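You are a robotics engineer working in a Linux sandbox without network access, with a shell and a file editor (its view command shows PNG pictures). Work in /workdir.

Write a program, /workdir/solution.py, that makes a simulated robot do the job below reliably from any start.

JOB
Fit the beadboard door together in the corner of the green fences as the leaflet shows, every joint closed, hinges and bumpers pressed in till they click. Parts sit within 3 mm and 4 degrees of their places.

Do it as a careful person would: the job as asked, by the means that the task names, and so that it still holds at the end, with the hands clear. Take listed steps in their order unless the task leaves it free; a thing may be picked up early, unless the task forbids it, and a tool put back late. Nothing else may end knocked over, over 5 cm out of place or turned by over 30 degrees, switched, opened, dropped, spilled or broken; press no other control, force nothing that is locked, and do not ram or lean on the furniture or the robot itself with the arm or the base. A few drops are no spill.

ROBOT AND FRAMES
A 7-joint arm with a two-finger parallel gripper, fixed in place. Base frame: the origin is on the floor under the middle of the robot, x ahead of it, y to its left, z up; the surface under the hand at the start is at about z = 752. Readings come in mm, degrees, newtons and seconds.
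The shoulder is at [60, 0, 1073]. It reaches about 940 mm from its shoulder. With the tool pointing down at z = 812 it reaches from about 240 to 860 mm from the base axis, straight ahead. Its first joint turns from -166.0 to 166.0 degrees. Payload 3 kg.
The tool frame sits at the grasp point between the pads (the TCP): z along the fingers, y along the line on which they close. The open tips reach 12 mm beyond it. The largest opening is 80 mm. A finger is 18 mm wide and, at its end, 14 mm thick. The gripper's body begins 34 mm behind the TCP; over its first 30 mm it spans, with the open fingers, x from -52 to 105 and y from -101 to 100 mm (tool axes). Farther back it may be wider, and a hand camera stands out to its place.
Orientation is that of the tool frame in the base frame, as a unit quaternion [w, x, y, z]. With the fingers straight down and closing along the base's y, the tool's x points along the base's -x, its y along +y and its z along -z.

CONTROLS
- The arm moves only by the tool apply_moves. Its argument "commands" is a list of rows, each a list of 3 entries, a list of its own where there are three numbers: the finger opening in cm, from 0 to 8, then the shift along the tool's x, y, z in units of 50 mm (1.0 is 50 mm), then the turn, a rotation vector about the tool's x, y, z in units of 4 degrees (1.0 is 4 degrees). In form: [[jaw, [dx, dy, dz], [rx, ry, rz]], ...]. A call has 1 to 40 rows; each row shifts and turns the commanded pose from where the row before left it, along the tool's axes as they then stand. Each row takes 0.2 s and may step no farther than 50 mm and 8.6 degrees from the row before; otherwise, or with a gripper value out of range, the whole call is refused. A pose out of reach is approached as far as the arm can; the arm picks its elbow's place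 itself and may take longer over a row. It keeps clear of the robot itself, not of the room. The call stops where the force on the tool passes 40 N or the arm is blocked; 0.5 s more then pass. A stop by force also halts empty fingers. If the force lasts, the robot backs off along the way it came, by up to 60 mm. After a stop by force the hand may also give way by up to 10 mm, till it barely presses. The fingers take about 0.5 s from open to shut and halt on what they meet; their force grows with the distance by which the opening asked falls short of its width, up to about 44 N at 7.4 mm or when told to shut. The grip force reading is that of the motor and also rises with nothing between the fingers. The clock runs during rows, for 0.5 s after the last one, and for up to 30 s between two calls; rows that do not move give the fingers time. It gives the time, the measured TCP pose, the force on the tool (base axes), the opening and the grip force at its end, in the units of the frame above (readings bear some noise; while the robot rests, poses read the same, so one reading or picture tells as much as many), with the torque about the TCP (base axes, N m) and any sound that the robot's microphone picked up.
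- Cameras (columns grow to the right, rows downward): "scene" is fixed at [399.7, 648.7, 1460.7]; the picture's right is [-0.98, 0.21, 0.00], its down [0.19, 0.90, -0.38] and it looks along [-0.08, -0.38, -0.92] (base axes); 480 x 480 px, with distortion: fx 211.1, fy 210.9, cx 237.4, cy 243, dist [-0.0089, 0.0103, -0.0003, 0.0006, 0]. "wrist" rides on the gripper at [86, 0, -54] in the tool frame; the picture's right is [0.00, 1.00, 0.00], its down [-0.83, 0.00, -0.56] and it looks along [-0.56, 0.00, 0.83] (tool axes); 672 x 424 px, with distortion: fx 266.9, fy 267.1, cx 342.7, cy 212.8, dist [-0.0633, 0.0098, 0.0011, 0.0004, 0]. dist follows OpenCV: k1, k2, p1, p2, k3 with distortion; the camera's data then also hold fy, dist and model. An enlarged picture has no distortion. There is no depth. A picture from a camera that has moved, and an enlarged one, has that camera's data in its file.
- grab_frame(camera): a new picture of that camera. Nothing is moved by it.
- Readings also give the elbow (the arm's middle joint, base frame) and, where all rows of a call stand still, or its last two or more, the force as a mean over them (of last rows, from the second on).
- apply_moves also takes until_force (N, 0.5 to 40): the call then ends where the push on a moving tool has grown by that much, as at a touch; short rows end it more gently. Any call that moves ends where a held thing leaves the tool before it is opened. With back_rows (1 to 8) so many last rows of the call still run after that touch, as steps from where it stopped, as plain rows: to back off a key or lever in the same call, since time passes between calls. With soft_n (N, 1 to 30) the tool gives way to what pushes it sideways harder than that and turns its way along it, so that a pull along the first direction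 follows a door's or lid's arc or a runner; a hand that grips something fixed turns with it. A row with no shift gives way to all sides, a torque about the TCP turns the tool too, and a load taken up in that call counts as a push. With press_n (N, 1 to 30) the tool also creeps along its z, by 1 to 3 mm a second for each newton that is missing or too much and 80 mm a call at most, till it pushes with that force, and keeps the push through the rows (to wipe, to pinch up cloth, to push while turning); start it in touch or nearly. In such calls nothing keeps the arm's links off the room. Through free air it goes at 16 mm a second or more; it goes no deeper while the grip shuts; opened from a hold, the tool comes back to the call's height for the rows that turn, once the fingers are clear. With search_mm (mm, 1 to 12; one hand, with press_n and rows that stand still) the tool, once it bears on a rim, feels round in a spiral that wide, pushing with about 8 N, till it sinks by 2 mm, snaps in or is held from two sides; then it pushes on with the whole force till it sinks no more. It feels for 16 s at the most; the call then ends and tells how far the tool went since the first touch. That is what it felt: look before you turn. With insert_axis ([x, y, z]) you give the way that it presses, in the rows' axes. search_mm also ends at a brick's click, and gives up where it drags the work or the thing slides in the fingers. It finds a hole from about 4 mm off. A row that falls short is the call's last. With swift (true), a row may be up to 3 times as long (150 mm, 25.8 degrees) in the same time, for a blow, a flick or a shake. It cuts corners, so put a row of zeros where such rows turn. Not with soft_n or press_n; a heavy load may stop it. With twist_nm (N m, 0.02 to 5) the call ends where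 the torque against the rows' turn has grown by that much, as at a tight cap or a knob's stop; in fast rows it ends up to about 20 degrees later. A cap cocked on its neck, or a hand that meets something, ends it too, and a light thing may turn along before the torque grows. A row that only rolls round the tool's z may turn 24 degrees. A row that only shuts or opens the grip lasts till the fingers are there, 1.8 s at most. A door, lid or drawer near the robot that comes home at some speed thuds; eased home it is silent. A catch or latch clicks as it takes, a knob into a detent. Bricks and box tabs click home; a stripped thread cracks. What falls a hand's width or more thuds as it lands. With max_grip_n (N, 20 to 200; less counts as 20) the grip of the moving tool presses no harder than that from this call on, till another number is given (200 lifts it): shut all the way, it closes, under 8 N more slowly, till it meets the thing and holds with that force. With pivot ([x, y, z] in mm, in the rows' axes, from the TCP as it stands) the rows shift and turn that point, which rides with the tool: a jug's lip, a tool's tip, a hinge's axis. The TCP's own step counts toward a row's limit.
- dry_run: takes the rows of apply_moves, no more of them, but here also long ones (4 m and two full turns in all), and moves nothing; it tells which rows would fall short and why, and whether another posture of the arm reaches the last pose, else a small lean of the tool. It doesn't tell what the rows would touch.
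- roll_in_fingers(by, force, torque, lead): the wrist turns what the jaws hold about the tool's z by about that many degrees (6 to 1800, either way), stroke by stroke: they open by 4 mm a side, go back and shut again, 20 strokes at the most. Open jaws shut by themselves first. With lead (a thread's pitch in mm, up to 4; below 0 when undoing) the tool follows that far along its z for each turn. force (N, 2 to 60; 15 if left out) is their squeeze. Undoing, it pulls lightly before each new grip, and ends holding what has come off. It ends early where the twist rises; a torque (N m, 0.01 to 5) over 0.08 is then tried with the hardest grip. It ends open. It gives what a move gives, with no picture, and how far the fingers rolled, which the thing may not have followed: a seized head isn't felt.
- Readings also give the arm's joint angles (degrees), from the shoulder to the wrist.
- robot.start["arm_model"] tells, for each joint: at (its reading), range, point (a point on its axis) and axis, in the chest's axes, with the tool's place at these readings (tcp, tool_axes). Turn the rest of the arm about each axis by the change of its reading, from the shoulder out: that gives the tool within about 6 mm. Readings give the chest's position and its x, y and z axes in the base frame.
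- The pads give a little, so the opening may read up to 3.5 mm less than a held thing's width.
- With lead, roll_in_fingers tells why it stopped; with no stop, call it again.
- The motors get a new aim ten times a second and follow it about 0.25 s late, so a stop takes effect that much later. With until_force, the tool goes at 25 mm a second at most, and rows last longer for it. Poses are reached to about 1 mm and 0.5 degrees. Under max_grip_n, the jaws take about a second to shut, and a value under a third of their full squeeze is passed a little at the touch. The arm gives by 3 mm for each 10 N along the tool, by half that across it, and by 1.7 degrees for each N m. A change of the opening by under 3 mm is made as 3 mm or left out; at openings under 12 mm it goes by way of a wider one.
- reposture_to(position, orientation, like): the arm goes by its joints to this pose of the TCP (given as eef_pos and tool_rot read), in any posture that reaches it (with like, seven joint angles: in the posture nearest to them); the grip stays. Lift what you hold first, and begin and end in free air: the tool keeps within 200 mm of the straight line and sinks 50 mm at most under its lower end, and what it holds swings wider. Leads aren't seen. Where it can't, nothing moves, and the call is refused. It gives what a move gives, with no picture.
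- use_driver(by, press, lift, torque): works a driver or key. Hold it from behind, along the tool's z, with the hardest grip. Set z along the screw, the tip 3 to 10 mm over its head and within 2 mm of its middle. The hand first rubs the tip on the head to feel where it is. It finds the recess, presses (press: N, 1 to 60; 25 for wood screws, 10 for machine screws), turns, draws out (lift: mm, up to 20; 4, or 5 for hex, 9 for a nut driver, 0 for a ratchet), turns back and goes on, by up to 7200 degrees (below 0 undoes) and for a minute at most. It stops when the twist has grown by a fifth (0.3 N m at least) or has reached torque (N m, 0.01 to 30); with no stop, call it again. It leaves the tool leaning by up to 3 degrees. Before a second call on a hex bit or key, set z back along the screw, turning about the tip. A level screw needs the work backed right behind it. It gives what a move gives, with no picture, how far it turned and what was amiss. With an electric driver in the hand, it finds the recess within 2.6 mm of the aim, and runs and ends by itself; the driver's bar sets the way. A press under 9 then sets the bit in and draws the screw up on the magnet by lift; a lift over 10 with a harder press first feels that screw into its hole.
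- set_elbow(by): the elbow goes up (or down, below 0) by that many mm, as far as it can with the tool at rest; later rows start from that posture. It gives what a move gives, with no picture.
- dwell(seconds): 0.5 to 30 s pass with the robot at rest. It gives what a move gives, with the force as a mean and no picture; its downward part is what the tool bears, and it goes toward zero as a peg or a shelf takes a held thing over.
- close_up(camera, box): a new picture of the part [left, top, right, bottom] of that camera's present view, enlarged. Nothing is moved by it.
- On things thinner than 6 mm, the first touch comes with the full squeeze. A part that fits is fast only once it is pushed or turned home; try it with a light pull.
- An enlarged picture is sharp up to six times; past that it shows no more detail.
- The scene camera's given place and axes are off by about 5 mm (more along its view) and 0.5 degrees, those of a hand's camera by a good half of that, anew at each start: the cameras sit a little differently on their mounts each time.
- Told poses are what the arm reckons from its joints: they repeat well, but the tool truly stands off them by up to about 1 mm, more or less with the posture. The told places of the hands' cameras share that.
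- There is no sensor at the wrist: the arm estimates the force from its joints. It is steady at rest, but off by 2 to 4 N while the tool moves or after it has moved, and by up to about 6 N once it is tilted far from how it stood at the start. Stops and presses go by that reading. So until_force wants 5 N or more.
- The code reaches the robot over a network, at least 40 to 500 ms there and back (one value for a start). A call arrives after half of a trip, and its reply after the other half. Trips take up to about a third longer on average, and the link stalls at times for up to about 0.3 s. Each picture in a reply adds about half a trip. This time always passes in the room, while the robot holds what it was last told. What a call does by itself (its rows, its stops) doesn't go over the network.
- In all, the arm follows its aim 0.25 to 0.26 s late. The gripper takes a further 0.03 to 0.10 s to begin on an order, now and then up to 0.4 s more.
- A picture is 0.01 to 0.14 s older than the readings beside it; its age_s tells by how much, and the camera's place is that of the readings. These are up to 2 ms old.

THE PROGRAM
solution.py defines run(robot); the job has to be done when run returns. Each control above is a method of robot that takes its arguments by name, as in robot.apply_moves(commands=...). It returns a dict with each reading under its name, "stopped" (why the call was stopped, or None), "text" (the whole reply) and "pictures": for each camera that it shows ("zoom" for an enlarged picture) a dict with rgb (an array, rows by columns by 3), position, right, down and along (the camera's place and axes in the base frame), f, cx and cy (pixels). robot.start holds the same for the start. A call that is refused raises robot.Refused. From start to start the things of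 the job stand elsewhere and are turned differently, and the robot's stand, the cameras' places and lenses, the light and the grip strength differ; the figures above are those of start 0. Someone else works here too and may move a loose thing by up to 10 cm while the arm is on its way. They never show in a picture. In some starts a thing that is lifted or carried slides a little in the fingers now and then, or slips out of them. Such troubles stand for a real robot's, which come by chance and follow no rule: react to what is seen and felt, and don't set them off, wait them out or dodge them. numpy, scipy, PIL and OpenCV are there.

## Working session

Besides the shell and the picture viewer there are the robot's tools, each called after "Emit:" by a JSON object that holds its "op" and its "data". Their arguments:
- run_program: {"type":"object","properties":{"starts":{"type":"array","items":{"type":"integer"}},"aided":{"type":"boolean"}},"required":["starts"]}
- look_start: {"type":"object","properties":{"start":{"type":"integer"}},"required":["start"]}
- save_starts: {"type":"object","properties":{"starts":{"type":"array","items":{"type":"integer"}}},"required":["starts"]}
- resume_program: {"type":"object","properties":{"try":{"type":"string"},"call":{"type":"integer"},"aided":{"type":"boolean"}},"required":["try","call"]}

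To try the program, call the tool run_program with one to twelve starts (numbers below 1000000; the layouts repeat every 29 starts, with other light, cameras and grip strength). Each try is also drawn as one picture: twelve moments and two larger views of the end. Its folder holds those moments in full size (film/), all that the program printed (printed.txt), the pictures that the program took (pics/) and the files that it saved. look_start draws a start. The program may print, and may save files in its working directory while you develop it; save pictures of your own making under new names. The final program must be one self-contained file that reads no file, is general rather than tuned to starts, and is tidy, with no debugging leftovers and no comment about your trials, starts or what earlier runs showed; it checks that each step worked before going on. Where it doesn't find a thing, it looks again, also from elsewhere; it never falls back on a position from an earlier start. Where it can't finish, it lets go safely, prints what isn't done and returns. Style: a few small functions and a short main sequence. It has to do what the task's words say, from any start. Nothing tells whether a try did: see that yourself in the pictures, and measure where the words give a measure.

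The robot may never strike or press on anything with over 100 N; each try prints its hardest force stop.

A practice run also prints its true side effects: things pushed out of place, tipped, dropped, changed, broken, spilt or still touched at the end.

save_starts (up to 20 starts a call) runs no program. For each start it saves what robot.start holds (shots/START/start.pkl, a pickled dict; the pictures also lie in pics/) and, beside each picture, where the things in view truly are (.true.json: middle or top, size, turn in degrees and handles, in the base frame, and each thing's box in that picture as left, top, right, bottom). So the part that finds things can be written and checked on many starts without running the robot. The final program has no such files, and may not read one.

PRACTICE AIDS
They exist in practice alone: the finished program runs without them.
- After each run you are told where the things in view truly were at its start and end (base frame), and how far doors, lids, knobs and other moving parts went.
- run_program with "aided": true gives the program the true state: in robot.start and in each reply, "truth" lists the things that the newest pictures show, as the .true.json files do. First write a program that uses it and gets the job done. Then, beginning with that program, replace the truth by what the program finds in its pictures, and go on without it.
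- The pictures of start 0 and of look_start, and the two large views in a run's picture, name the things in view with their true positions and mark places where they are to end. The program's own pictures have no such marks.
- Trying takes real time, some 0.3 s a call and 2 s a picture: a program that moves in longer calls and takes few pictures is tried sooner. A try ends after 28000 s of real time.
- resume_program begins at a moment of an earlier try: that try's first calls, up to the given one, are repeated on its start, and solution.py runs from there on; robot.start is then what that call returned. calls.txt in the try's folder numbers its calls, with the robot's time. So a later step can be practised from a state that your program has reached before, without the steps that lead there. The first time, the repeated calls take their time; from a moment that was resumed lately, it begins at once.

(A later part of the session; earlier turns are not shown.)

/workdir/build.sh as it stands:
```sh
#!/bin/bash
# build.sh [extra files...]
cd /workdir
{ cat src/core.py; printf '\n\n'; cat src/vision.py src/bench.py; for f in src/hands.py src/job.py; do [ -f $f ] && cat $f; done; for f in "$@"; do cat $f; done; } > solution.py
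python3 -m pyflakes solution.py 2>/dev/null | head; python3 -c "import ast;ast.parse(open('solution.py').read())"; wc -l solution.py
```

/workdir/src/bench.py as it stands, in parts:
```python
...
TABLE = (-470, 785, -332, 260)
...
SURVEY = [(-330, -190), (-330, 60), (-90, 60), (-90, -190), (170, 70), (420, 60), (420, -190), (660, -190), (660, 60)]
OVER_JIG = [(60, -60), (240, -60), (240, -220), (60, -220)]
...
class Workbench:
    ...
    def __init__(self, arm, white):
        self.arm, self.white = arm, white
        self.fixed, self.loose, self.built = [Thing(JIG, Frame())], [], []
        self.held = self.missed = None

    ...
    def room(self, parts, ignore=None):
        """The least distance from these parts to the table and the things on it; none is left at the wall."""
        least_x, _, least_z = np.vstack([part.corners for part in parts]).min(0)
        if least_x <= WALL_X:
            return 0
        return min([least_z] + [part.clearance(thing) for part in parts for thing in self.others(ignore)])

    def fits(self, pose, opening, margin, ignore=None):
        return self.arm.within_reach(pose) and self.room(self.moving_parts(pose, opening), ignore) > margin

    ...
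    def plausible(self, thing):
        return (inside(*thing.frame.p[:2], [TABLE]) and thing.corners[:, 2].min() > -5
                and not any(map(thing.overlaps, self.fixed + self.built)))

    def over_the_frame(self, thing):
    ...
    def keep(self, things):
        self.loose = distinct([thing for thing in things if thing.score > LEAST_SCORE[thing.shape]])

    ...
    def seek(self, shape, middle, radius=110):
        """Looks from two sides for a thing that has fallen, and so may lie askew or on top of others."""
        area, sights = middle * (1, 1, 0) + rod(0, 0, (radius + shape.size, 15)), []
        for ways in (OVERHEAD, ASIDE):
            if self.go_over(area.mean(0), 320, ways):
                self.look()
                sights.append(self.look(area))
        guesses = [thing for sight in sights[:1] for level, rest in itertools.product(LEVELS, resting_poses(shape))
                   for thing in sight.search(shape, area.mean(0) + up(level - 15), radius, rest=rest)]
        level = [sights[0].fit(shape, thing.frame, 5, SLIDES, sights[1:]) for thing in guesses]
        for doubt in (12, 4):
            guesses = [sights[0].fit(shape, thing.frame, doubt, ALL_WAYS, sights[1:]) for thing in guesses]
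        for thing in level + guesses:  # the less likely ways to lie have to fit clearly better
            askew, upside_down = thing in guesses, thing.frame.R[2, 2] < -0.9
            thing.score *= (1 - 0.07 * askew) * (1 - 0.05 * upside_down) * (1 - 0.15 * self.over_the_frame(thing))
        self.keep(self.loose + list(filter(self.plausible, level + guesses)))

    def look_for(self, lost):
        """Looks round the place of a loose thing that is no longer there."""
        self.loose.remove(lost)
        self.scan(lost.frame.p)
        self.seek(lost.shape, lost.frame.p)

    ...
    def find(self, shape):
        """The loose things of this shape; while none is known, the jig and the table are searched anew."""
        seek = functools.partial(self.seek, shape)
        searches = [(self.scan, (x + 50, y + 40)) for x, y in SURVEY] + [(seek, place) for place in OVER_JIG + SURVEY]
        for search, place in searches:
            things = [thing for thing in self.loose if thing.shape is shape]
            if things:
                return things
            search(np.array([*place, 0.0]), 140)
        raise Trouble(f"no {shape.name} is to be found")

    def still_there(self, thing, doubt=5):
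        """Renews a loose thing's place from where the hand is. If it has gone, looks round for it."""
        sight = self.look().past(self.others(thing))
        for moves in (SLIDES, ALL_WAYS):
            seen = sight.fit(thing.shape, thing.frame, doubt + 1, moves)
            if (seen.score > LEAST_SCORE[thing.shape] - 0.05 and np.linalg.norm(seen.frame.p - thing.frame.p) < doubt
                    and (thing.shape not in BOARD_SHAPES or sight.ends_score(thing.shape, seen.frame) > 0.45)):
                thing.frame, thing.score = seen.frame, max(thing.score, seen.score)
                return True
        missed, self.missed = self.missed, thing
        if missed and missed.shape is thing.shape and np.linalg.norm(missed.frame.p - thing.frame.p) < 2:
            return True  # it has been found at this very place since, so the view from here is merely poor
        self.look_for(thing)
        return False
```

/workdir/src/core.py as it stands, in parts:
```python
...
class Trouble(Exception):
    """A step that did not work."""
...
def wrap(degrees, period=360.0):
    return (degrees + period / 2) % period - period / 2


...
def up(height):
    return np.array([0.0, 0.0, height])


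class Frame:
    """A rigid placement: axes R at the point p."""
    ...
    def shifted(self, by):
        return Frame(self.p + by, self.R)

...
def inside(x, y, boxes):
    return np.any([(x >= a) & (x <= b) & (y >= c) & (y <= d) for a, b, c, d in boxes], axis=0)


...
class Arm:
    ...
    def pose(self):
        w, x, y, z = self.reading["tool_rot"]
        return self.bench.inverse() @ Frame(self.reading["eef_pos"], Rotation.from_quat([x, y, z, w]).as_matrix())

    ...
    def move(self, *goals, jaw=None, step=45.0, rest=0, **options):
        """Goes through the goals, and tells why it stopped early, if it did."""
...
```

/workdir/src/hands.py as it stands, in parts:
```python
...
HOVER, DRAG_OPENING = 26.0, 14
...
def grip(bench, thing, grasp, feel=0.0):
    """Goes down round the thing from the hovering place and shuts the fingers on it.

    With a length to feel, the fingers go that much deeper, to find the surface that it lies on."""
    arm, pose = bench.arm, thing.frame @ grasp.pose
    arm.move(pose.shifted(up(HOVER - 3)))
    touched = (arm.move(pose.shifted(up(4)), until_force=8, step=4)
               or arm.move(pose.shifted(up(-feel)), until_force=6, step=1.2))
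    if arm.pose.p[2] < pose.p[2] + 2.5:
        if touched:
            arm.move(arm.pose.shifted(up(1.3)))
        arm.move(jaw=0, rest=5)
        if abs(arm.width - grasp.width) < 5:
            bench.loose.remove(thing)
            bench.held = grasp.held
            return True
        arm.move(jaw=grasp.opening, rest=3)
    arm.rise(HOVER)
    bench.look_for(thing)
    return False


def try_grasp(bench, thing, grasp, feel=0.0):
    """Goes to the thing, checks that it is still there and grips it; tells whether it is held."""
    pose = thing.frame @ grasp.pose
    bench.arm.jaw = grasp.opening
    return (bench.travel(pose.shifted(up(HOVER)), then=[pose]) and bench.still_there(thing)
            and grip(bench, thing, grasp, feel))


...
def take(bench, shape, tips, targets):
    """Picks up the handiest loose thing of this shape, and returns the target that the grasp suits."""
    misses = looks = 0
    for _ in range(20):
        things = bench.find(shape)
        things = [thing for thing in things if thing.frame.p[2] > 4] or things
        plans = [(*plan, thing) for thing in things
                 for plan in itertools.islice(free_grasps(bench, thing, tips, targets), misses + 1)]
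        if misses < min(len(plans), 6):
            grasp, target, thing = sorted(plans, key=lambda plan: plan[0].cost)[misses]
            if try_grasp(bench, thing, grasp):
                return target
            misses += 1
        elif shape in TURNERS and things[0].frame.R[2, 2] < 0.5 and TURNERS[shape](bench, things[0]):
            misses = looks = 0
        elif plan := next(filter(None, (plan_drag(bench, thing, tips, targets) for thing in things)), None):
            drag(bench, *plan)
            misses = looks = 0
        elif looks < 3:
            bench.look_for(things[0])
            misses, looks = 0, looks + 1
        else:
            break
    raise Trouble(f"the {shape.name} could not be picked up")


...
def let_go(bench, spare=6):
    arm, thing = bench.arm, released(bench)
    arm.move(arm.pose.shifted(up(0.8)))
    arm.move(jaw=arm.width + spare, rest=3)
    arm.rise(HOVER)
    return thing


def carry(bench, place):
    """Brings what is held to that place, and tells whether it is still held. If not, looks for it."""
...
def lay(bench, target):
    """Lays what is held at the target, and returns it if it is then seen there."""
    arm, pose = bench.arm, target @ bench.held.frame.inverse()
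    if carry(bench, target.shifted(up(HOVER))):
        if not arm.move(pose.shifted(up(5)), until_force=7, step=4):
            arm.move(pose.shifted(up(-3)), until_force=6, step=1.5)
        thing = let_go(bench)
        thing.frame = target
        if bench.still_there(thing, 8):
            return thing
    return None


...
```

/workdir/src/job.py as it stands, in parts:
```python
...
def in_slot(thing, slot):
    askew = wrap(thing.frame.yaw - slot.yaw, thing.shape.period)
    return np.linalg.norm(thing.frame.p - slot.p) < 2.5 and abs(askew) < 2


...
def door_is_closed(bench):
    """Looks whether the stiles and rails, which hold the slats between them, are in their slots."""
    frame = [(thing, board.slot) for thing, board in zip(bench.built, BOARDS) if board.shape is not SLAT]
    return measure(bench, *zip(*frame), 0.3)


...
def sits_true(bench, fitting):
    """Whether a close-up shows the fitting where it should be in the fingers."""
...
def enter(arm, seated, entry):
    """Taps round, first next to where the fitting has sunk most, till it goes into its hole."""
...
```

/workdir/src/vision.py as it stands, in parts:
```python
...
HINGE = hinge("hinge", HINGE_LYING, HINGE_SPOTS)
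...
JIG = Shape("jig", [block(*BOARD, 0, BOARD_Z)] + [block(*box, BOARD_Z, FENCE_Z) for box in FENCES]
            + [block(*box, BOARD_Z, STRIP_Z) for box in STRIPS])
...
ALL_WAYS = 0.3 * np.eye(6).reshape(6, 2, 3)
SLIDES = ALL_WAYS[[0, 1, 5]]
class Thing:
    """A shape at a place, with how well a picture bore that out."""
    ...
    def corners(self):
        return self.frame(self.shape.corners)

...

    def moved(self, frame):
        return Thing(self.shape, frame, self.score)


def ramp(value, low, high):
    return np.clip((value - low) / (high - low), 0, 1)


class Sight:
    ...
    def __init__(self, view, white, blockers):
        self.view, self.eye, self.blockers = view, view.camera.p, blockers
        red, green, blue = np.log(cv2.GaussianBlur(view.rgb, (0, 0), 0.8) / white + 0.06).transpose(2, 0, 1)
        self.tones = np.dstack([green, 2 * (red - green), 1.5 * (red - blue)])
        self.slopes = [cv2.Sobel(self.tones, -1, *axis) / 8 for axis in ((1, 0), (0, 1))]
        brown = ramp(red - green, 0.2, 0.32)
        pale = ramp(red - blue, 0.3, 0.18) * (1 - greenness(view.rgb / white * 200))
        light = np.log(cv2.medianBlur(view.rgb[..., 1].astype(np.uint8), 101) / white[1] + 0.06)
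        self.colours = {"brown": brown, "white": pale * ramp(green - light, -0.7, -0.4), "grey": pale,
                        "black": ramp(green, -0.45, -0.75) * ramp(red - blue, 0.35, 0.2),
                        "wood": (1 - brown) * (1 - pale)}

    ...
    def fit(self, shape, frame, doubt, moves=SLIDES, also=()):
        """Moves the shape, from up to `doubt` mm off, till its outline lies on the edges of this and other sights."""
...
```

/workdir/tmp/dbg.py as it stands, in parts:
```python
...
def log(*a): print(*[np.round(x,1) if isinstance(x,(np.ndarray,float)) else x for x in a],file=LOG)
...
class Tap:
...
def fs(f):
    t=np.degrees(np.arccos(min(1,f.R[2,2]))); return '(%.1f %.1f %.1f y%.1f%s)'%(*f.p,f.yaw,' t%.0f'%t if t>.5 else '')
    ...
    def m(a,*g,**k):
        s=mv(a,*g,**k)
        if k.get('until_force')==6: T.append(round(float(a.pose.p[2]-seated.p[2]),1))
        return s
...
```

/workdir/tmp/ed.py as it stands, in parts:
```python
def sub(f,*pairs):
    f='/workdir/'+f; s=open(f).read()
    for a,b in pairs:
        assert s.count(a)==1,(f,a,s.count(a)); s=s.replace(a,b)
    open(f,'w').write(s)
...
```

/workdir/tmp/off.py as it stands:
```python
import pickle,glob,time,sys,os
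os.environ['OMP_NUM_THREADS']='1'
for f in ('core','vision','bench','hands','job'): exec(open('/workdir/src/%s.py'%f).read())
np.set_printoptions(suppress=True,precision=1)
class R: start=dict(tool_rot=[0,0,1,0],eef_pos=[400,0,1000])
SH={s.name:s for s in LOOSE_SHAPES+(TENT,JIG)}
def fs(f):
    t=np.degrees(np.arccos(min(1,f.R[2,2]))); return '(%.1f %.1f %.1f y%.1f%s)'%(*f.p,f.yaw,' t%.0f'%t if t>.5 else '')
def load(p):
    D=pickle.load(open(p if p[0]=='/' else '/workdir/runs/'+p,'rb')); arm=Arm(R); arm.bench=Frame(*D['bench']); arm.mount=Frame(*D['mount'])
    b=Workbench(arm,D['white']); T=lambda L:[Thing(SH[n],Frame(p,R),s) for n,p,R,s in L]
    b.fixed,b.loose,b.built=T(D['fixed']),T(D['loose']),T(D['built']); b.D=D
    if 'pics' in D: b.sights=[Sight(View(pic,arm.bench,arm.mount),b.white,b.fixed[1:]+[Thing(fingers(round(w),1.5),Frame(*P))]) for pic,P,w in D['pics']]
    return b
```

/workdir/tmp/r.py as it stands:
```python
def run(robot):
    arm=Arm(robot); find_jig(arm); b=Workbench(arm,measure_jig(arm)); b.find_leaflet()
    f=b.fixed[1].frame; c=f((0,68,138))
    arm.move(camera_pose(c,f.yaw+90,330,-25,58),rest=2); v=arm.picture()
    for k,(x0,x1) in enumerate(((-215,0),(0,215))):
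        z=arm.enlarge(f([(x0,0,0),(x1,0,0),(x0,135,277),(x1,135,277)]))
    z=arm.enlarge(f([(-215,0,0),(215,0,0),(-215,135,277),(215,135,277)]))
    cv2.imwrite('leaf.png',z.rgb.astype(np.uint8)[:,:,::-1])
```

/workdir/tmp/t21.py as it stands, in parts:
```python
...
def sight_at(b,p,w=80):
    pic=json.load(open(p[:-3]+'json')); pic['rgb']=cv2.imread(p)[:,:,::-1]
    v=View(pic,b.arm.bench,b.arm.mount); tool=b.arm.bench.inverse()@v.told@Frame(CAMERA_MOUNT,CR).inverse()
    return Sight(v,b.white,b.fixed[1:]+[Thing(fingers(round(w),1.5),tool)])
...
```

View /workdir/tmp/m1.png

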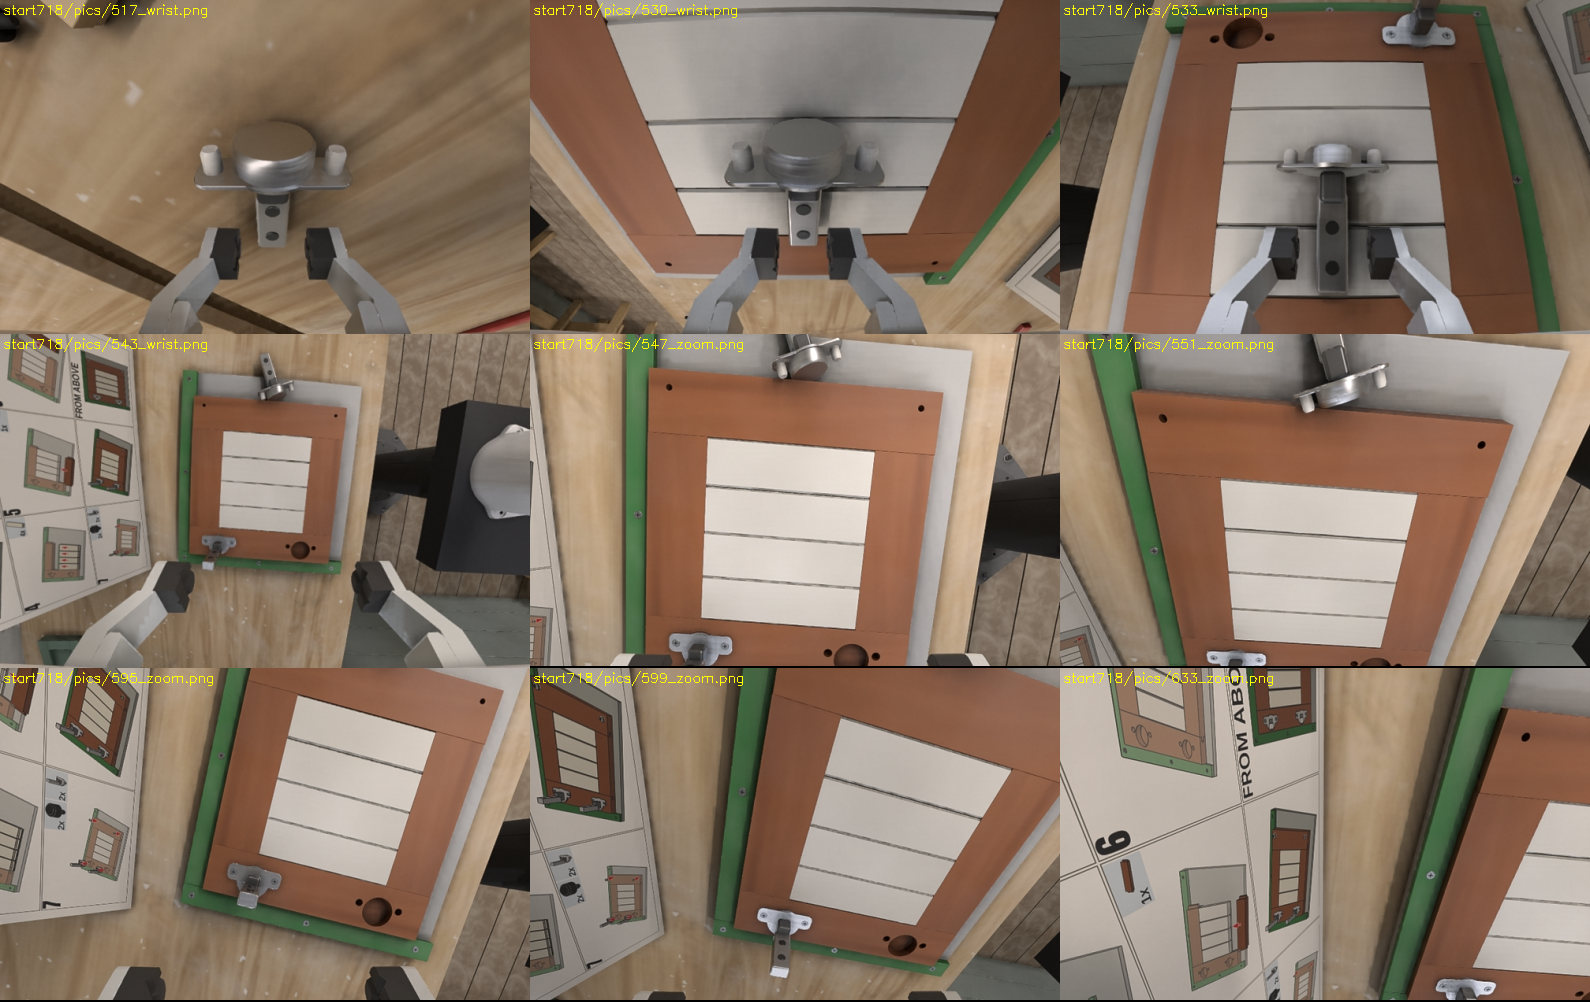

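```bash
cd /workdir && ls runs/041_start718/*.pkl | tr '\n' ' '; grep '==' runs/041_start718/log.txt | tail -6; cat > tmp/t22.py <<'E'
exec(open('/workdir/tmp/t21.py').read().split("if __name__")[0])
import re
n=[int(l.split()[-3]) for l in open('/workdir/runs/041_start718/log.txt') if l.startswith('== hinge n')][1]
b=load('041_start718/state_%d.pkl'%n); b.loose=[t for t in b.loose if t.shape is not HINGE]
P=lambda k:glob.glob('/workdir/runs/040_start718/pics/%03d_*.png'%k)[0]
def centre(s,z=15):
    r=s.view.camera.R[:,2]; return s.eye+r*(z-s.eye[2])/r[2]
for k in (543,555,558,561,564,568,571,574,577,580,585,591,602,614,625):
    s=sight_at(b,P(k)); print(k,s.eye.round())
for k in (547,551,565,581,582,586,588,595,599,606,610,618,622,629,633):
    s=sight_at(b,P(k)); print(k,'zoom',centre(s).round(), s.view.focal.round())
for a,c in ((547,551),(595,599),(606,610),(618,622),(629,633)):
    S=[sight_at(b,P(a)),sight_at(b,P(c))]; m=centre(S[0],15)
    it=iter([S[0],S[0],S[1],S[1]]); b.go_over=lambda *a:True; b.look=lambda *a:next(it)
    b.loose=[t for t in b.loose if t.shape is not HINGE]
    b.seek(HINGE,m); print(a,m.round(),[('%.2f'%t.score,fs(t.frame)) for t in b.loose if t.shape is HINGE])
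E
python3 tmp/t22.py
```

```text
runs/041_start718/seek_124.pkl runs/041_start718/seek_271.pkl runs/041_start718/seek_441.pkl runs/041_start718/state_107.pkl runs/041_start718/state_156.pkl runs/041_start718/state_188.pkl runs/041_start718/state_220.pkl runs/041_start718/state_252.pkl runs/041_start718/state_303.pkl runs/041_start718/state_335.pkl runs/041_start718/state_367.pkl runs/041_start718/state_413.pkl runs/041_start718/state_481.pkl runs/041_start718/state_530.pkl runs/041_start718/state_576.pkl runs/041_start718/state_75.pkl == closing stile n 335 t 526.4
== hinge n 367 t 580.4
== hinge n 413 t 650.6
== bumper n 481 t 762.8
== bumper n 530 t 832.8
== close n 576 t 901.1
543 [ 164. -138.  400.]
555 [ 140. -129.  272.]
558 [  27. -130.  272.]
561 [-280. -150.  400.]
564 [-280.  100.  399.]
568 [-40. 100. 400.]
571 [ -40. -149.  400.]
574 [221. 111. 399.]
577 [471. 100. 400.]
580 [ 470. -149.  399.]
585 [ 712. -150.  399.]
591 [711. 100. 401.]
602 [133.  98. 399.]
614 [132. 103. 400.]
625 [133. 104. 400.]
547 zoom [ 116. -142.   15.] [409. 409.]
551 zoom [ 132. -140.   15.] [449. 449.]
565 zoom [-291.   43.   15.] [1559. 1559.]
581 zoom [ 420. -120.   15.] [1513. 1513.]
582 zoom [ 420. -120.   15.] [1579. 1579.]
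586 zoom [ 672. -106.   15.] [1456. 1456.]
588 zoom [ 672. -106.   15.] [1550. 1550.]
595 zoom [ 12. -69.  15.] [334. 334.]
599 zoom [ 31. -65.  15.] [357. 357.]
606 zoom [85. 93. 15.] [410. 410.]
610 zoom [101.  94.  15.] [448. 448.]
618 zoom [ 83. 100.  15.] [408. 408.]
622 zoom [100. 101.  15.] [450. 450.]
629 zoom [84. 99. 15.] [408. 408.]
633 zoom [100. 101.  15.] [448. 448.]
547 [ 116. -142.   15.] []
595 [ 12. -69.  15.] []
606 [85. 93. 15.] [('0.56', '(10.7 42.2 22.5 y-7.0 t90)'), ('0.56', '(15.6 108.8 41.5 y2.2 t90)'), ('0.55', '(131.5 102.9 41.5 y3.7 t90)'), ('0.52', '(148.3 104.8 41.5 y-177.1 t90)')]
618 [ 83. 100.  15.] [('0.58', '(131.5 103.1 41.5 y4.0 t90)'), ('0.55', '(2.5 108.5 41.5 y2.0 t90)'), ('0.55', '(9.2 42.7 22.5 y-7.7 t90)'), ('0.53', '(21.6 119.1 53.5 y1.3 t90)')]
629 [84. 99. 15.] [('0.56', '(15.6 109.5 41.5 y2.3 t90)'), ('0.56', '(11.0 42.6 22.5 y-7.4 t90)'), ('0.56', '(131.8 103.1 41.5 y4.0 t90)')]
```

```bash
cd /workdir && grep -h 'SEEK hinge \[\|SEEK bumper' runs/03[78]*/log.txt runs/041*/log.txt | cut -c1-250; cat tmp/t16.py; grep -h 'there hinge 0' runs/03[78]*/log.txt | awk '{print $3}' | sort -n | head -12 | tr '\n' ' '; echo; grep -h 'there bumper 0' runs/03[78]*/log.txt runs/041*/log.txt| awk '{print $3}' | sort -n | head -12 | tr '\n' ' '; echo;  grep -h '^survey' runs/03[78]*/log.txt runs/041*/log.txt | grep -o 'hinge 0\.[0-9]*\|bumper 0\.[0-9]*' | sort | awk '{a[$1]=a[$1]" "$2} END{for(k in a) print k, substr(a[k],1,60)}'
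```

```text
  SEEK hinge [ 171. -129.  120.] ['0.71 (187.8 -124.8 30.9 y0.8 t12) T(191.3 -128.4 49.5 y-84 t91)'] cpu 12 n 423
  SEEK bumper [ 589. -317.    0.] ['0.98 (589.8 -255.1 0.0 y142.6) T(593.1 -258.7 5.3 y53 t90)'] cpu 4 n 537
  SEEK bumper [ 262. -130.   31.] ['0.94 (257.1 -127.5 31.0 y-18.2) T(254.2 -127.5 36.3 y-108 t90)'] cpu 3 n 563
  SEEK hinge [ 385. -148.   51.] ['0.84 (531.1 -6.7 0.0 y-109.1) T(530.2 -10.0 17.8 y-109 t92)', '0.83 (447.8 -159.3 0.9 y-50.9) T(451.7 -162.0 17.8 y-51 t92)'] cpu 11 n 419
  SEEK hinge [ 175. -130.   31.] ['0.73 (199.7 -127.7 31.9 y-0.2) T(204.9 -127.4 48.8 y-0 t92)'] cpu 11 n 494
  SEEK bumper [546. -43.  21.] ['0.96 (574.5 -46.9 0.0 y-164.9) T(578.2 -45.3 5.8 y-75 t90)'] cpu 3 n 608
  SEEK bumper [400. -93.  38.] ['0.98 (411.8 -91.1 0.0 y98.8) T(412.8 -93.4 5.8 y-171 t90)'] cpu 3 n 630
  SEEK bumper [269. -90.  55.] ['0.95 (268.2 -105.4 31.0 y22.6) T(265.7 -106.1 36.8 y113 t90)'] cpu 3 n 667
  SEEK bumper [ 262. -130.   56.] ['0.99 (263.5 -121.6 31.0 y7.6) T(260.8 -121.0 36.8 y97 t90)'] cpu 4 n 694
  SEEK hinge [ 150. -123.  116.] ['0.75 (215.9 -109.4 31.9 y30.8) T(219.4 -107.1 48.4 y31 t92)'] cpu 11 n 420
  SEEK hinge [  5. -55.  98.] ['0.69 (4.1 -56.4 63.4 y-43.1 t92) T(15.2 -58.8 64.5 y-3 t16)'] cpu 11 n 408
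  SEEK hinge [  4. -56.  63.] ['0.69 (3.8 -56.3 62.2 y1.9 t92) T(15.2 -58.8 64.5 y-3 t16)'] cpu 12 n 428
  SEEK hinge [  4. -56.  62.] ['0.76 (3.4 -55.2 62.2 y0.4 t92) T(13.8 -57.4 64.5 y-1 t16)'] cpu 12 n 448
  SEEK hinge [  3. -55.  62.] ['0.68 (7.9 -52.1 66.6 y28.8 t101) T(13.1 -52.4 64.5 y2 t18)'] cpu 11 n 468
  SEEK hinge [  8. -52.  67.] ['0.69 (8.6 -51.8 67.1 y28.0 t102) T(13.1 -52.4 64.5 y2 t18)'] cpu 12 n 482
  SEEK hinge [  9. -52.  67.] ['0.66 (3.8 -51.8 65.7 y67.5 t93) T(13.1 -52.4 64.5 y2 t18)'] cpu 12 n 502
  SEEK hinge [ 35. -58. 105.] T(-163.7 -35.2 17.5 y-74 t92) cpu 11 n 523
  SEEK hinge [ -43. -126.   70.] ['0.72 (-64.7 -125.4 3.4 y-141.5 t29) T(-72.6 -122.3 17.5 y130 t90)'] cpu 13 n 601
  SEEK hinge [ -64. -125.    3.] ['0.91 (-65.4 -123.5 0.0 y-131.9) T(-67.6 -127.3 17.5 y-132 t92)'] cpu 13 n 623
  SEEK bumper [ 336. -171.   47.] ['0.95 (354.8 -178.0 0.0 y67.8) T(353.7 -183.0 5.5 y158 t90)'] cpu 4 n 749
  SEEK hinge [ 171. -134.  120.] ['0.74 (194.2 -134.8 31.9 y-21.2) T(198.6 -135.5 48.8 y-21 t92)'] cpu 12 n 496
  SEEK bumper [ 262. -130.   57.] ['0.96 (274.8 -145.5 31.0 y17.3) T(272.2 -145.4 36.8 y-73 t90)'] cpu 4 n 615
  SEEK bumper [ 262. -130.   57.] ['0.96 (275.7 -145.3 31.0 y16.2) T(272.9 -146.1 36.8 y-73 t90)'] cpu 3 n 636
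  SEEK hinge [ 71. -73. 112.] ['0.77 (78.6 -54.0 31.9 y113.8) T(78.7 -49.2 49.1 y114 t92)'] cpu 11 n 448
  SEEK bumper [ 262. -130.   57.] ['0.94 (301.8 -135.0 12.0 y136.2) T(306.3 -137.2 18.1 y-134 t90)'] cpu 3 n 613
  SEEK bumper [ 262. -129.   56.] ['0.95 (263.0 -128.8 31.0 y-8.5) T(261.8 -127.9 37.1 y81 t90)'] cpu 4 n 634
  SEEK bumper [ 266. -112.   54.] ['0.90 (267.0 -97.7 33.0 y28.2 t27) T(263.9 -98.9 37.1 y92 t60)'] cpu 3 n 675
  SEEK bumper [266. -14.  56.] ['0.76 (261.3 -18.5 42.5 y-131.1 t90) T(267.6 -23.3 39.1 y134 t0)'] cpu 3 n 718
  SEEK bumper [ 138. -140.   45.] ['0.93 (140.2 -132.4 31.0 y0.7) T(138.0 -131.3 37.1 y-89 t90)'] cpu 4 n 750
  SEEK bumper [270. -34.  60.] ['0.92 (275.1 -47.1 31.0 y67.5) T(275.3 -49.5 37.1 y-23 t90)'] cpu 3 n 787
  SEEK bumper [ 265. -213.   59.] ['0.91 (258.3 -197.5 35.8 y87.4 t90) T(257.9 -190.4 39.3 y111 t180)'] cpu 3 n 565
  SEEK bumper [ 141. -132.   51.] ['0.93 (141.5 -132.5 31.0 y179.8) T(144.0 -131.8 37.3 y89 t90)'] cpu 3 n 597
  SEEK hinge [ 282. -124.   50.] ['0.84 (382.8 -104.7 0.9 y20.4) T(387.5 -103.8 17.1 y20 t92)'] cpu 13 n 441
exec(open('/workdir/tmp/off.py').read())
for p in [q for a in sys.argv[2:] for q in sorted(glob.glob('/workdir/runs/%s/seek_*.pkl'%a))]:
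    b=load(p); D=b.D
    if D['shape'] not in sys.argv[1].split(','): continue
    S=list(b.sights); b.go_over=lambda *a:True; L=iter([None,S[0],None,S[1]]); b.look=lambda *a: next(L)
    sh=SH[D['shape']]; b.loose=[t for t in b.loose if not(t.shape is sh and t.corners[:,2].min()>3)]
    t=time.time(); b.seek(sh,D['middle'])
    def tr(t):
        c=[(b.arm.bench.inverse()(x['centre']),x['tilt']) for x in D['truth'] or [] if x['name'].endswith(sh.name.split()[-1])]
        if not c: return ''
        q,tl=min(c,key=lambda c:np.linalg.norm(c[0]-t.frame.p)); return 'T%s t%d'%(q.round(),tl)
    print(p[14:-4],['%.2f %s %s'%(t.score,fs(t.frame),tr(t)) for t in b.loose if t.shape is sh and np.abs(t.frame.p-D['middle'])[:2].max()<150])
0.48 0.55 0.58 0.60 0.61 0.61 0.61 0.62 0.62 0.62 0.63 0.63 
0.67 0.72 0.91 0.92 0.92 0.92 0.92 0.92 0.92 0.93 0.93 0.93 
hinge  0.60 0.68 0.68 0.69 0.69 0.70 0.74 0.74 0.76 0.76 0.76 0.76
bumper  0.93 0.94 0.95 0.95 0.95 0.95 0.96 0.96 0.96 0.97 0.97 0.97
```

```bash
cd /workdir && cat tmp/ed.py && cat > tmp/e1.py <<'E'
exec(open('/workdir/tmp/ed.py').read())
sub('vision','''"black": ramp(green, -0.45, -0.75) * ramp(red - blue, 0.35, 0.2),''',
 '''"black": np.maximum(ramp(green, -0.45, -0.75) * ramp(red - blue, 0.35, 0.2),
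                                            ramp(green, -1.5, -2)),''')
sub('vision','''    def moved(self, frame):
''','''    def lies_at(self, frame, distance, degrees):
        askew = wrap(self.frame.yaw - frame.yaw, self.shape.period)
        same_side_up = self.frame.R[:, 2] @ frame.R[:, 2] > 0.93
        return np.linalg.norm(self.frame.p - frame.p) < distance and abs(askew) < degrees and same_side_up

    def moved(self, frame):
''')
sub('job','''    askew = wrap(thing.frame.yaw - slot.yaw, thing.shape.period)
    return np.linalg.norm(thing.frame.p - slot.p) < 2.5 and abs(askew) < 2
''','''    return thing.lies_at(slot, 2.5, 2)
''')
sub('bench','''        self.fixed, self.loose, self.built = [Thing(JIG, Frame())], [], []
''','''        self.fixed, self.loose, self.built, self.dismissed = [Thing(JIG, Frame())], [], [], []
''')
sub('bench','''        return (inside(*thing.frame.p[:2], [TABLE]) and thing.corners[:, 2].min() > -5
                and not any(map(thing.overlaps, self.fixed + self.built)))
''','''        """Whether the thing rests on the table or on something there, and is not inside anything."""
        return (inside(*thing.frame.p[:2], [TABLE]) and thing.corners[:, 2].min() > -5 and self.room([thing]) < 6
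                and not any(map(thing.overlaps, self.fixed + self.built)))
''')
sub('bench','''        self.keep(self.loose + list(filter(self.plausible, level + guesses)))
''','''        self.keep(self.loose + [thing for thing in level + guesses if thing.score > 0.6 and self.plausible(thing)])
''')
sub('bench','''        """The loose things of this shape; while none is known, the jig and the table are searched anew."""
        seek = functools.partial(self.seek, shape)
        searches = [(self.scan, (x + 50, y + 40)) for x, y in SURVEY] + [(seek, place) for place in OVER_JIG + SURVEY]
        for search, place in searches:
            things = [thing for thing in self.loose if thing.shape is shape]
            if things:
                return things
            search(np.array([*place, 0.0]), 140)
        raise Trouble(f"no {shape.name} is to be found")
''','''        """The loose things of this shape; while none is known, the table and the jig are searched anew."""
        seek = functools.partial(self.seek, shape)
        nearest_first = sorted(OVER_JIG + SURVEY, key=lambda place: np.linalg.norm(place - self.arm.pose.p[:2]))
        searches = [(self.scan, (x + 50, y + 40)) for x, y in SURVEY] + [(seek, place) for place in nearest_first]
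        for search, place in searches:
            things = [thing for thing in self.loose if thing.shape is shape]
            things = [thing for thing in things if not any(map(thing.rivals, self.dismissed))]
            if things:
                return things
            search(np.array([*place, 0.0]), 140)
        raise Trouble(f"no {shape.name} is to be found where it can be picked up")
''')
sub('bench','''        for moves in (SLIDES, ALL_WAYS):
            seen = sight.fit(thing.shape, thing.frame, doubt + 1, moves)
''','''        level, askew = (sight.fit(thing.shape, thing.frame, doubt + 1, moves) for moves in (SLIDES, ALL_WAYS))
        for seen in (askew, level) if askew.score > level.score + 0.2 else (level, askew):
''')
sub('hands','''            bench.held = grasp.held
''','''            bench.held, bench.missed, bench.dismissed = grasp.held, None, []
''')
sub('hands','''            and grip(bench, thing, grasp, feel))
''','''            and bench.fits(thing.frame @ grasp.pose, grasp.opening, -4, thing) and grip(bench, thing, grasp, feel))
''')
sub('hands','''        elif looks < 3:
            bench.look_for(things[0])
            misses, looks = 0, looks + 1
        else:
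            break
''','''        elif looks < 3:
            bench.look_for(things[0])
            misses, looks = 0, looks + 1
        else:
            bench.dismissed += things
            misses = looks = 0
''')
sub('hands','''    for _ in range(20):
        things = bench.find''','''    for _ in range(25):
        things = bench.find''')
sub('hands','''    if carry(bench, target.shifted(up(HOVER))):
        if not arm.move(pose.shifted(up(5)), until_force=7, step=4):
            arm.move(pose.shifted(up(-3)), until_force=6, step=1.5)
        thing = let_go(bench)
        thing.frame = target
        if bench.still_there(thing, 8):
            return thing
    return None
''','''    if not carry(bench, target.shifted(up(HOVER))):
        return None
    if not arm.move(pose.shifted(up(5)), until_force=7, step=4):
        arm.move(pose.shifted(up(-3)), until_force=6, step=1.5)
    thing = let_go(bench)
    thing.frame = target
    if bench.still_there(thing, 8):
        return thing
    return next((found for found in bench.loose if found.shape is thing.shape and found.lies_at(target, 8, 6)), None)
''')
E
python3 tmp/e1.py && ./build.sh tmp/dbg.py
```

```text
def sub(f,*pairs):
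    f='/workdir/'+f; s=open(f).read()
    for a,b in pairs:
        assert s.count(a)==1,(f,a,s.count(a)); s=s.replace(a,b)
    open(f,'w').write(s)
def between(f,a,b,new):
    f='/workdir/'+f; s=open(f).read(); i=s.index(a); j=s.index(b,i) if b else len(s)
    open(f,'w').write(s[:i]+new+s[j:])Traceback (most recent call last):
  File "/workdir/tmp/e1.py", line 2, in <module>
    sub('vision','''"black": ramp(green, -0.45, -0.75) * ramp(red - blue, 0.35, 0.2),''',
    ~~~^^^^^^^^^^^^^^^^^^^^^^^^^^^^^^^^^^^^^^^^^^^^^^^^^^^^^^^^^^^^^^^^^^^^^^^^^^^^^^^^^^
     '''"black": np.maximum(ramp(green, -0.45, -0.75) * ramp(red - blue, 0.35, 0.2),
     ^^^^^^^^^^^^^^^^^^^^^^^^^^^^^^^^^^^^^^^^^^^^^^^^^^^^^^^^^^^^^^^^^^^^^^^^^^^^^^^
                                                ramp(green, -1.5, -2)),''')
                                                ^^^^^^^^^^^^^^^^^^^^^^^^^^^
  File "<string>", line 2, in sub
FileNotFoundError: [Errno 2] No such file or directory: '/workdir/vision'
```

```bash
cd /workdir && sed -i '1a _s=sub\ndef sub(f,a,b): _s("src/%s.py"%f,(a,b))' tmp/e1.py && cat >> tmp/e1.py <<'E'
sub('job','''    for _ in range(6):
        if not door_is_closed(bench):''','''    for attempt in range(8):
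        if not door_is_closed(bench):''')
sub('job','''        if not sits_true(bench, fitting) or not enter(arm, seat @ fitting.hold, fitting.entry):
''','''        by_feel = attempt >= 3  # in case it is the close-up that misleads
        if not (by_feel or sits_true(bench, fitting)) or not enter(arm, seat @ fitting.hold, fitting.entry):
''')
E
python3 tmp/e1.py && ./build.sh tmp/dbg.py && python3 tmp/t22.py | tail -5 && python3 tmp/t16.py hinge,bumper '03[78]*' '041*' | cut -c1-200
```

```text
1628 solution.py
547 [ 116. -142.   15.] []
595 [ 12. -69.  15.] []
606 [85. 93. 15.] []
618 [ 83. 100.  15.] []
629 [84. 99. 15.] []
037_start40/seek_423 ['0.71 (187.8 -124.8 30.9 y0.8 t12) T[ 191. -128.   50.] t91']
037_start42/seek_537 ['0.98 (589.8 -255.1 0.0 y142.6) T[ 593. -259.    5.] t90']
037_start42/seek_563 ['0.94 (257.1 -127.5 31.0 y-18.2) T[ 254. -127.   36.] t90']
038_start58/seek_419 ['0.84 (531.1 -6.7 0.0 y-109.1) T[530. -10.  18.] t92', '0.83 (447.8 -159.3 0.9 y-50.9) T[ 452. -162.   18.] t92']
038_start58/seek_494 ['0.73 (199.7 -127.7 31.9 y-0.2) T[ 205. -127.   49.] t92']
038_start58/seek_608 ['0.96 (574.5 -46.9 0.0 y-164.9) T[578. -45.   6.] t90']
038_start58/seek_630 ['0.98 (411.8 -91.1 0.0 y98.8) T[413. -93.   6.] t90']
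038_start58/seek_667 ['0.95 (268.2 -105.4 31.0 y22.6) T[ 266. -106.   37.] t90']
038_start58/seek_694 ['0.99 (263.5 -121.6 31.0 y7.6) T[ 261. -121.   37.] t90']
038_start61/seek_420 ['0.75 (215.9 -109.4 31.9 y30.8) T[ 219. -107.   48.] t92']
038_start62/seek_408 ['0.69 (4.1 -56.4 63.4 y-43.1 t92) T[ 15. -59.  65.] t16']
038_start62/seek_428 ['0.69 (3.8 -56.3 62.2 y1.9 t92) T[ 15. -59.  65.] t16']
038_start62/seek_448 ['0.76 (3.4 -55.2 62.2 y0.4 t92) T[ 14. -57.  65.] t16']
038_start62/seek_468 ['0.68 (7.9 -52.1 66.6 y28.8 t101) T[ 13. -52.  65.] t18']
038_start62/seek_482 ['0.69 (8.6 -51.8 67.1 y28.0 t102) T[ 13. -52.  65.] t18']
038_start62/seek_502 ['0.66 (3.8 -51.8 65.7 y67.5 t93) T[ 13. -52.  65.] t18']
038_start62/seek_523 []
038_start62/seek_601 ['0.72 (-64.7 -125.4 3.4 y-141.5 t29) T[ -73. -122.   18.] t90']
038_start62/seek_623 ['0.91 (-65.4 -123.5 0.0 y-131.9) T[ -68. -127.   18.] t92']
038_start62/seek_749 ['0.95 (354.8 -178.0 0.0 y67.8) T[ 354. -183.    6.] t90']
038_start63/seek_496 ['0.74 (194.2 -134.8 31.9 y-21.2) T[ 199. -136.   49.] t92']
038_start63/seek_615 ['0.96 (274.8 -145.5 31.0 y17.3) T[ 272. -145.   37.] t90']
038_start63/seek_636 ['0.96 (275.7 -145.3 31.0 y16.2) T[ 273. -146.   37.] t90']
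038_start65/seek_448 ['0.77 (78.6 -54.0 31.9 y113.8) T[ 79. -49.  49.] t92']
038_start65/seek_613 ['0.94 (301.8 -135.0 12.0 y136.2) T[ 306. -137.   18.] t90']
038_start65/seek_634 ['0.95 (263.0 -128.8 31.0 y-8.5) T[ 262. -128.   37.] t90']
038_start65/seek_675 ['0.90 (267.0 -97.7 33.0 y28.2 t27) T[264. -99.  37.] t60']
038_start65/seek_718 ['0.71 (267.6 -22.5 37.3 y-156.9 t17) T[268. -23.  39.] t0']
038_start65/seek_750 ['0.93 (140.2 -132.4 31.0 y0.7) T[ 138. -131.   37.] t90']
038_start65/seek_787 ['0.92 (275.1 -47.1 31.0 y67.5) T[275. -49.  37.] t90']
038_start70/seek_565 ['0.91 (258.3 -197.5 35.8 y87.4 t90) T[ 258. -190.   39.] t180']
038_start70/seek_597 ['0.93 (141.5 -132.5 31.0 y179.8) T[ 144. -132.   37.] t90']
041_start718/seek_441 ['0.84 (382.8 -104.7 0.9 y20.4) T[ 388. -104.   17.] t92']
```

```bash
cd /workdir && cp runs/041_start718/state_413.pkl runs/040_start718/state_491.pkl && echo "RESUME=('040_start718',491)" > tmp/r.py && ./build.sh tmp/dbg.py tmp/r.py
```

```text
1629 solution.py
```

Emit:
{"op": "resume_program", "data": {"try": "040_start718", "call": 491, "aided": true}}

```text
start 718: the program ran to its end; ended at 1126 s after 246 calls; force stops 0; side effects: none; picture: runs/042_start718/film.png
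truly, at the start (base frame, mm): hinge stile middle [554.0, 282.0, 749.0], turned -95.0 degrees; closing stile middle [503.0, -189.0, 749.0], turned 92.0 degrees; door rail middle [550.0, 370.0, 749.0], turned -92.0 degrees; door rail middle [522.0, -283.0, 749.0], turned 83.0 degrees; beadboard slat middle [506.0, 454.0, 746.0], turned -97.0 degrees; beadboard slat middle [465.0, -358.0, 746.0], turned -90.0 degrees; beadboard slat middle [508.0, 583.0, 746.0], turned -146.0 degrees; beadboard slat middle [810.0, 409.0, 746.0], turned 11.0 degrees; press-in hinge middle [568.0, -449.0, 758.0], turned -40.0 degrees; press-in hinge middle [721.0, -250.0, 758.0], turned 49.0 degrees
truly, at the end (base frame, mm): hinge stile middle [535.0, 173.0, 761.0], turned -90.0 degrees; closing stile middle [535.0, -53.0, 761.0], turned 90.0 degrees; door rail middle [638.0, 60.0, 761.0], turned 180.0 degrees; door rail middle [433.0, 60.0, 761.0], turned 0.0 degrees; beadboard slat middle [536.0, 82.0, 765.0], turned 90.0 degrees; beadboard slat middle [535.0, 39.0, 765.0], turned -90.0 degrees; beadboard slat middle [536.0, 125.0, 765.0], turned 90.0 degrees; beadboard slat middle [535.0, -4.0, 765.0], turned -90.0 degrees; press-in hinge middle [460.0, 178.0, 801.0], turned -90.0 degrees; press-in hinge middle [610.0, 178.0, 801.0], turned -90.0 degrees; door bumper middle [423.0, -64.0, 771.0], turned -105.0 degrees; door bumper middle [647.0, -65.0, 771.0], turned -164.0 degrees; door leaflet middle [869.0, 51.0, 873.0], turned -85.0 degrees
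The door is fitted together.
```

```bash
cd /workdir && awk '/== bumper/{exit} 1' runs/042_start718/log.txt | cut -c1-190; echo "RESUME=('041_start821',491)" > tmp/r.py && ./build.sh tmp/dbg.py tmp/r.py
```

```text
== hinge n 491 t 745.8
  measured True hinge stile 0.73 (27.1 -129.9 12.0 y0.2) T(27.5 -130.5 20.1 y-0 t0)
  measured True rail 0.60 (140.8 -26.6 12.0 y-90.0) T(140.6 -27.6 20.1 y-90 t0)
  measured True rail 0.68 (141.1 -231.9 12.0 y90.1) T(140.4 -232.6 20.1 y90 t0)
  measured True closing stile 0.79 (252.5 -129.9 12.0 y-179.9) T(253.5 -130.7 20.1 y180 t0)
  measured True hinge stile 0.89 (26.8 -129.6 12.0 y0.1) T(27.5 -130.5 20.1 y-0 t0)
  NOT there hinge score 0.00 (646.6 -101.9 0.0 y44.8) 0.00 was (646.5 -100.5 0.0 y49.7) T(323.5 -126.7 27.1 y-0 t95)
  scan [ 647. -100.    0.] ['bumper 1.00 (676.7 -229.2 0.0 y-39.4)', 'holder 0.91 (628.4 -245.2 0.0 y-179.9)']
  SEEK hinge [ 647. -100.    0.] T(323.5 -126.7 27.1 y-0 t95) cpu 2 n 514
  scan [-280. -150.    0.] []
  scan [-280.  100.    0.] []
  scan [-40. 100.   0.] []
  scan [ -40. -150.    0.] []
  scan [220. 110.   0.] []
  scan [470. 100.   0.] []
  scan [ 470. -150.    0.] ['bumper 0.95 (456.7 -294.3 0.0 y72.8)']
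  scan [ 710. -150.    0.] ['bumper 1.00 (676.8 -229.1 0.0 y-39.2)', 'holder 0.75 (628.6 -245.2 0.0 y-179.9)']
  scan [710. 100.   0.] []
  SEEK hinge [ 660. -190.    0.] T(323.5 -126.7 27.1 y-0 t95) cpu 10 n 555
  SEEK hinge [660.  60.   0.] T(323.5 -126.7 27.1 y-0 t95) cpu 7 n 563
  SEEK hinge [ 420. -190.    0.] ['0.73 (317.7 -126.4 10.1 y21.3 t9) T(323.5 -126.7 27.1 y-0 t95)'] cpu 14 n 572
  there hinge 0.77 (317.7 -126.4 10.1 y21.3 t9) -> (319.5 -126.0 10.1 y21.0 t9) T(323.5 -126.7 27.1 y-0 t95)
  grip cost 5 [21.  3.  8.]
  let go (175.1 -128.8 31.3 y-12.1) w 17.7
  there hinge 0.68 (175.0 -130.0 31.0 y-12.0) -> (174.7 -128.5 31.0 y-11.4) T(178.5 -129.6 48.1 y-12 t92)
  there hinge 0.72 (174.7 -128.5 31.0 y-11.4) -> (174.6 -128.2 31.0 y-11.5) T(178.5 -129.6 48.1 y-12 t92)
  grip cost 0 [-11.  48.   0.]
  sits True 0.83 [ 0.9 -0.5 -0.3] [-0.1  0.3  0. ] w 17.7
  enter True 1 [9.0, 4.2] at [-0.3  0.3  4.2] F [-0.9  0.5 -1.3]
  let go (4.9 -204.4 61.0 y7.2 t92) w 17.7
   SOUND ['heard: snap']
  clicked True
1629 solution.py
```

Emit:
{"op": "resume_program", "data": {"try": "041_start821", "call": 491, "aided": true}}

```text
start 821: the program ran to its end; ended at 1016 s after 73 calls; force stops 0; side effects: none; picture: runs/043_start821/film.png
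truly, at the start (base frame, mm): hinge stile middle [320.0, 464.0, 749.0], turned -46.0 degrees; closing stile middle [681.0, 137.0, 749.0], turned 139.0 degrees; door rail middle [245.0, 497.0, 749.0], turned -43.0 degrees; door rail middle [702.0, 25.0, 749.0], turned 126.0 degrees; beadboard slat middle [162.0, 536.0, 746.0], turned -49.0 degrees; beadboard slat middle [759.0, -30.0, 746.0], turned -45.0 degrees; beadboard slat middle [567.0, 559.0, 746.0], turned -141.0 degrees; beadboard slat middle [211.0, 706.0, 746.0], turned -32.0 degrees; press-in hinge middle [863.0, -26.0, 758.0], turned 45.0 degrees; press-in hinge middle [887.0, 195.0, 758.0], turned 35.0 degrees; door bumper middle [540.0, 42.0, 746.0], turned -62.0 degrees; door bumper middle [834.0, 141.0, 746.0], turned -70.0 degrees
truly, at the end (base frame, mm): hinge stile middle [433.0, 395.0, 761.0], turned -45.0 degrees; closing stile middle [592.0, 235.0, 761.0], turned 135.0 degrees; door rail middle [585.0, 388.0, 761.0], turned -135.0 degrees; door rail middle [440.0, 243.0, 761.0], turned 45.0 degrees; beadboard slat middle [497.0, 331.0, 765.0], turned 135.0 degrees; beadboard slat middle [527.0, 301.0, 765.0], turned -45.0 degrees; beadboard slat middle [558.0, 270.0, 765.0], turned 135.0 degrees; beadboard slat middle [467.0, 361.0, 765.0], turned -45.0 degrees; press-in hinge middle [482.0, 451.0, 801.0], turned -45.0 degrees; press-in hinge middle [376.0, 345.0, 801.0], turned -45.0 degrees; door bumper middle [521.0, 148.0, 771.0], turned -67.0 degrees; door bumper middle [680.0, 306.0, 771.0], turned -153.0 degrees; door leaflet middle [812.0, 541.0, 873.0], turned -40.0 degrees
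The door is fitted together.
```

```bash
cd /workdir && grep -E 'sits|enter' runs/043_start821/log.txt; ./build.sh tmp/dbg.py; df -h /workdir | tail -1; rm -rf runs/042* runs/043* runs/040_start{100,203,306,409,512,615,924}/pics
```

```text
  sits True 0.86 [-0.  -0.4  1.2] [-0.  -2.6 -1.1] w 11.7
  enter True 0 [3.3] at [-0.5 -0.2  3.3] F [ 0.8 -0.   1.9]
1628 solution.py
/dev/vda        252G  3.2G   78G   4% /
```

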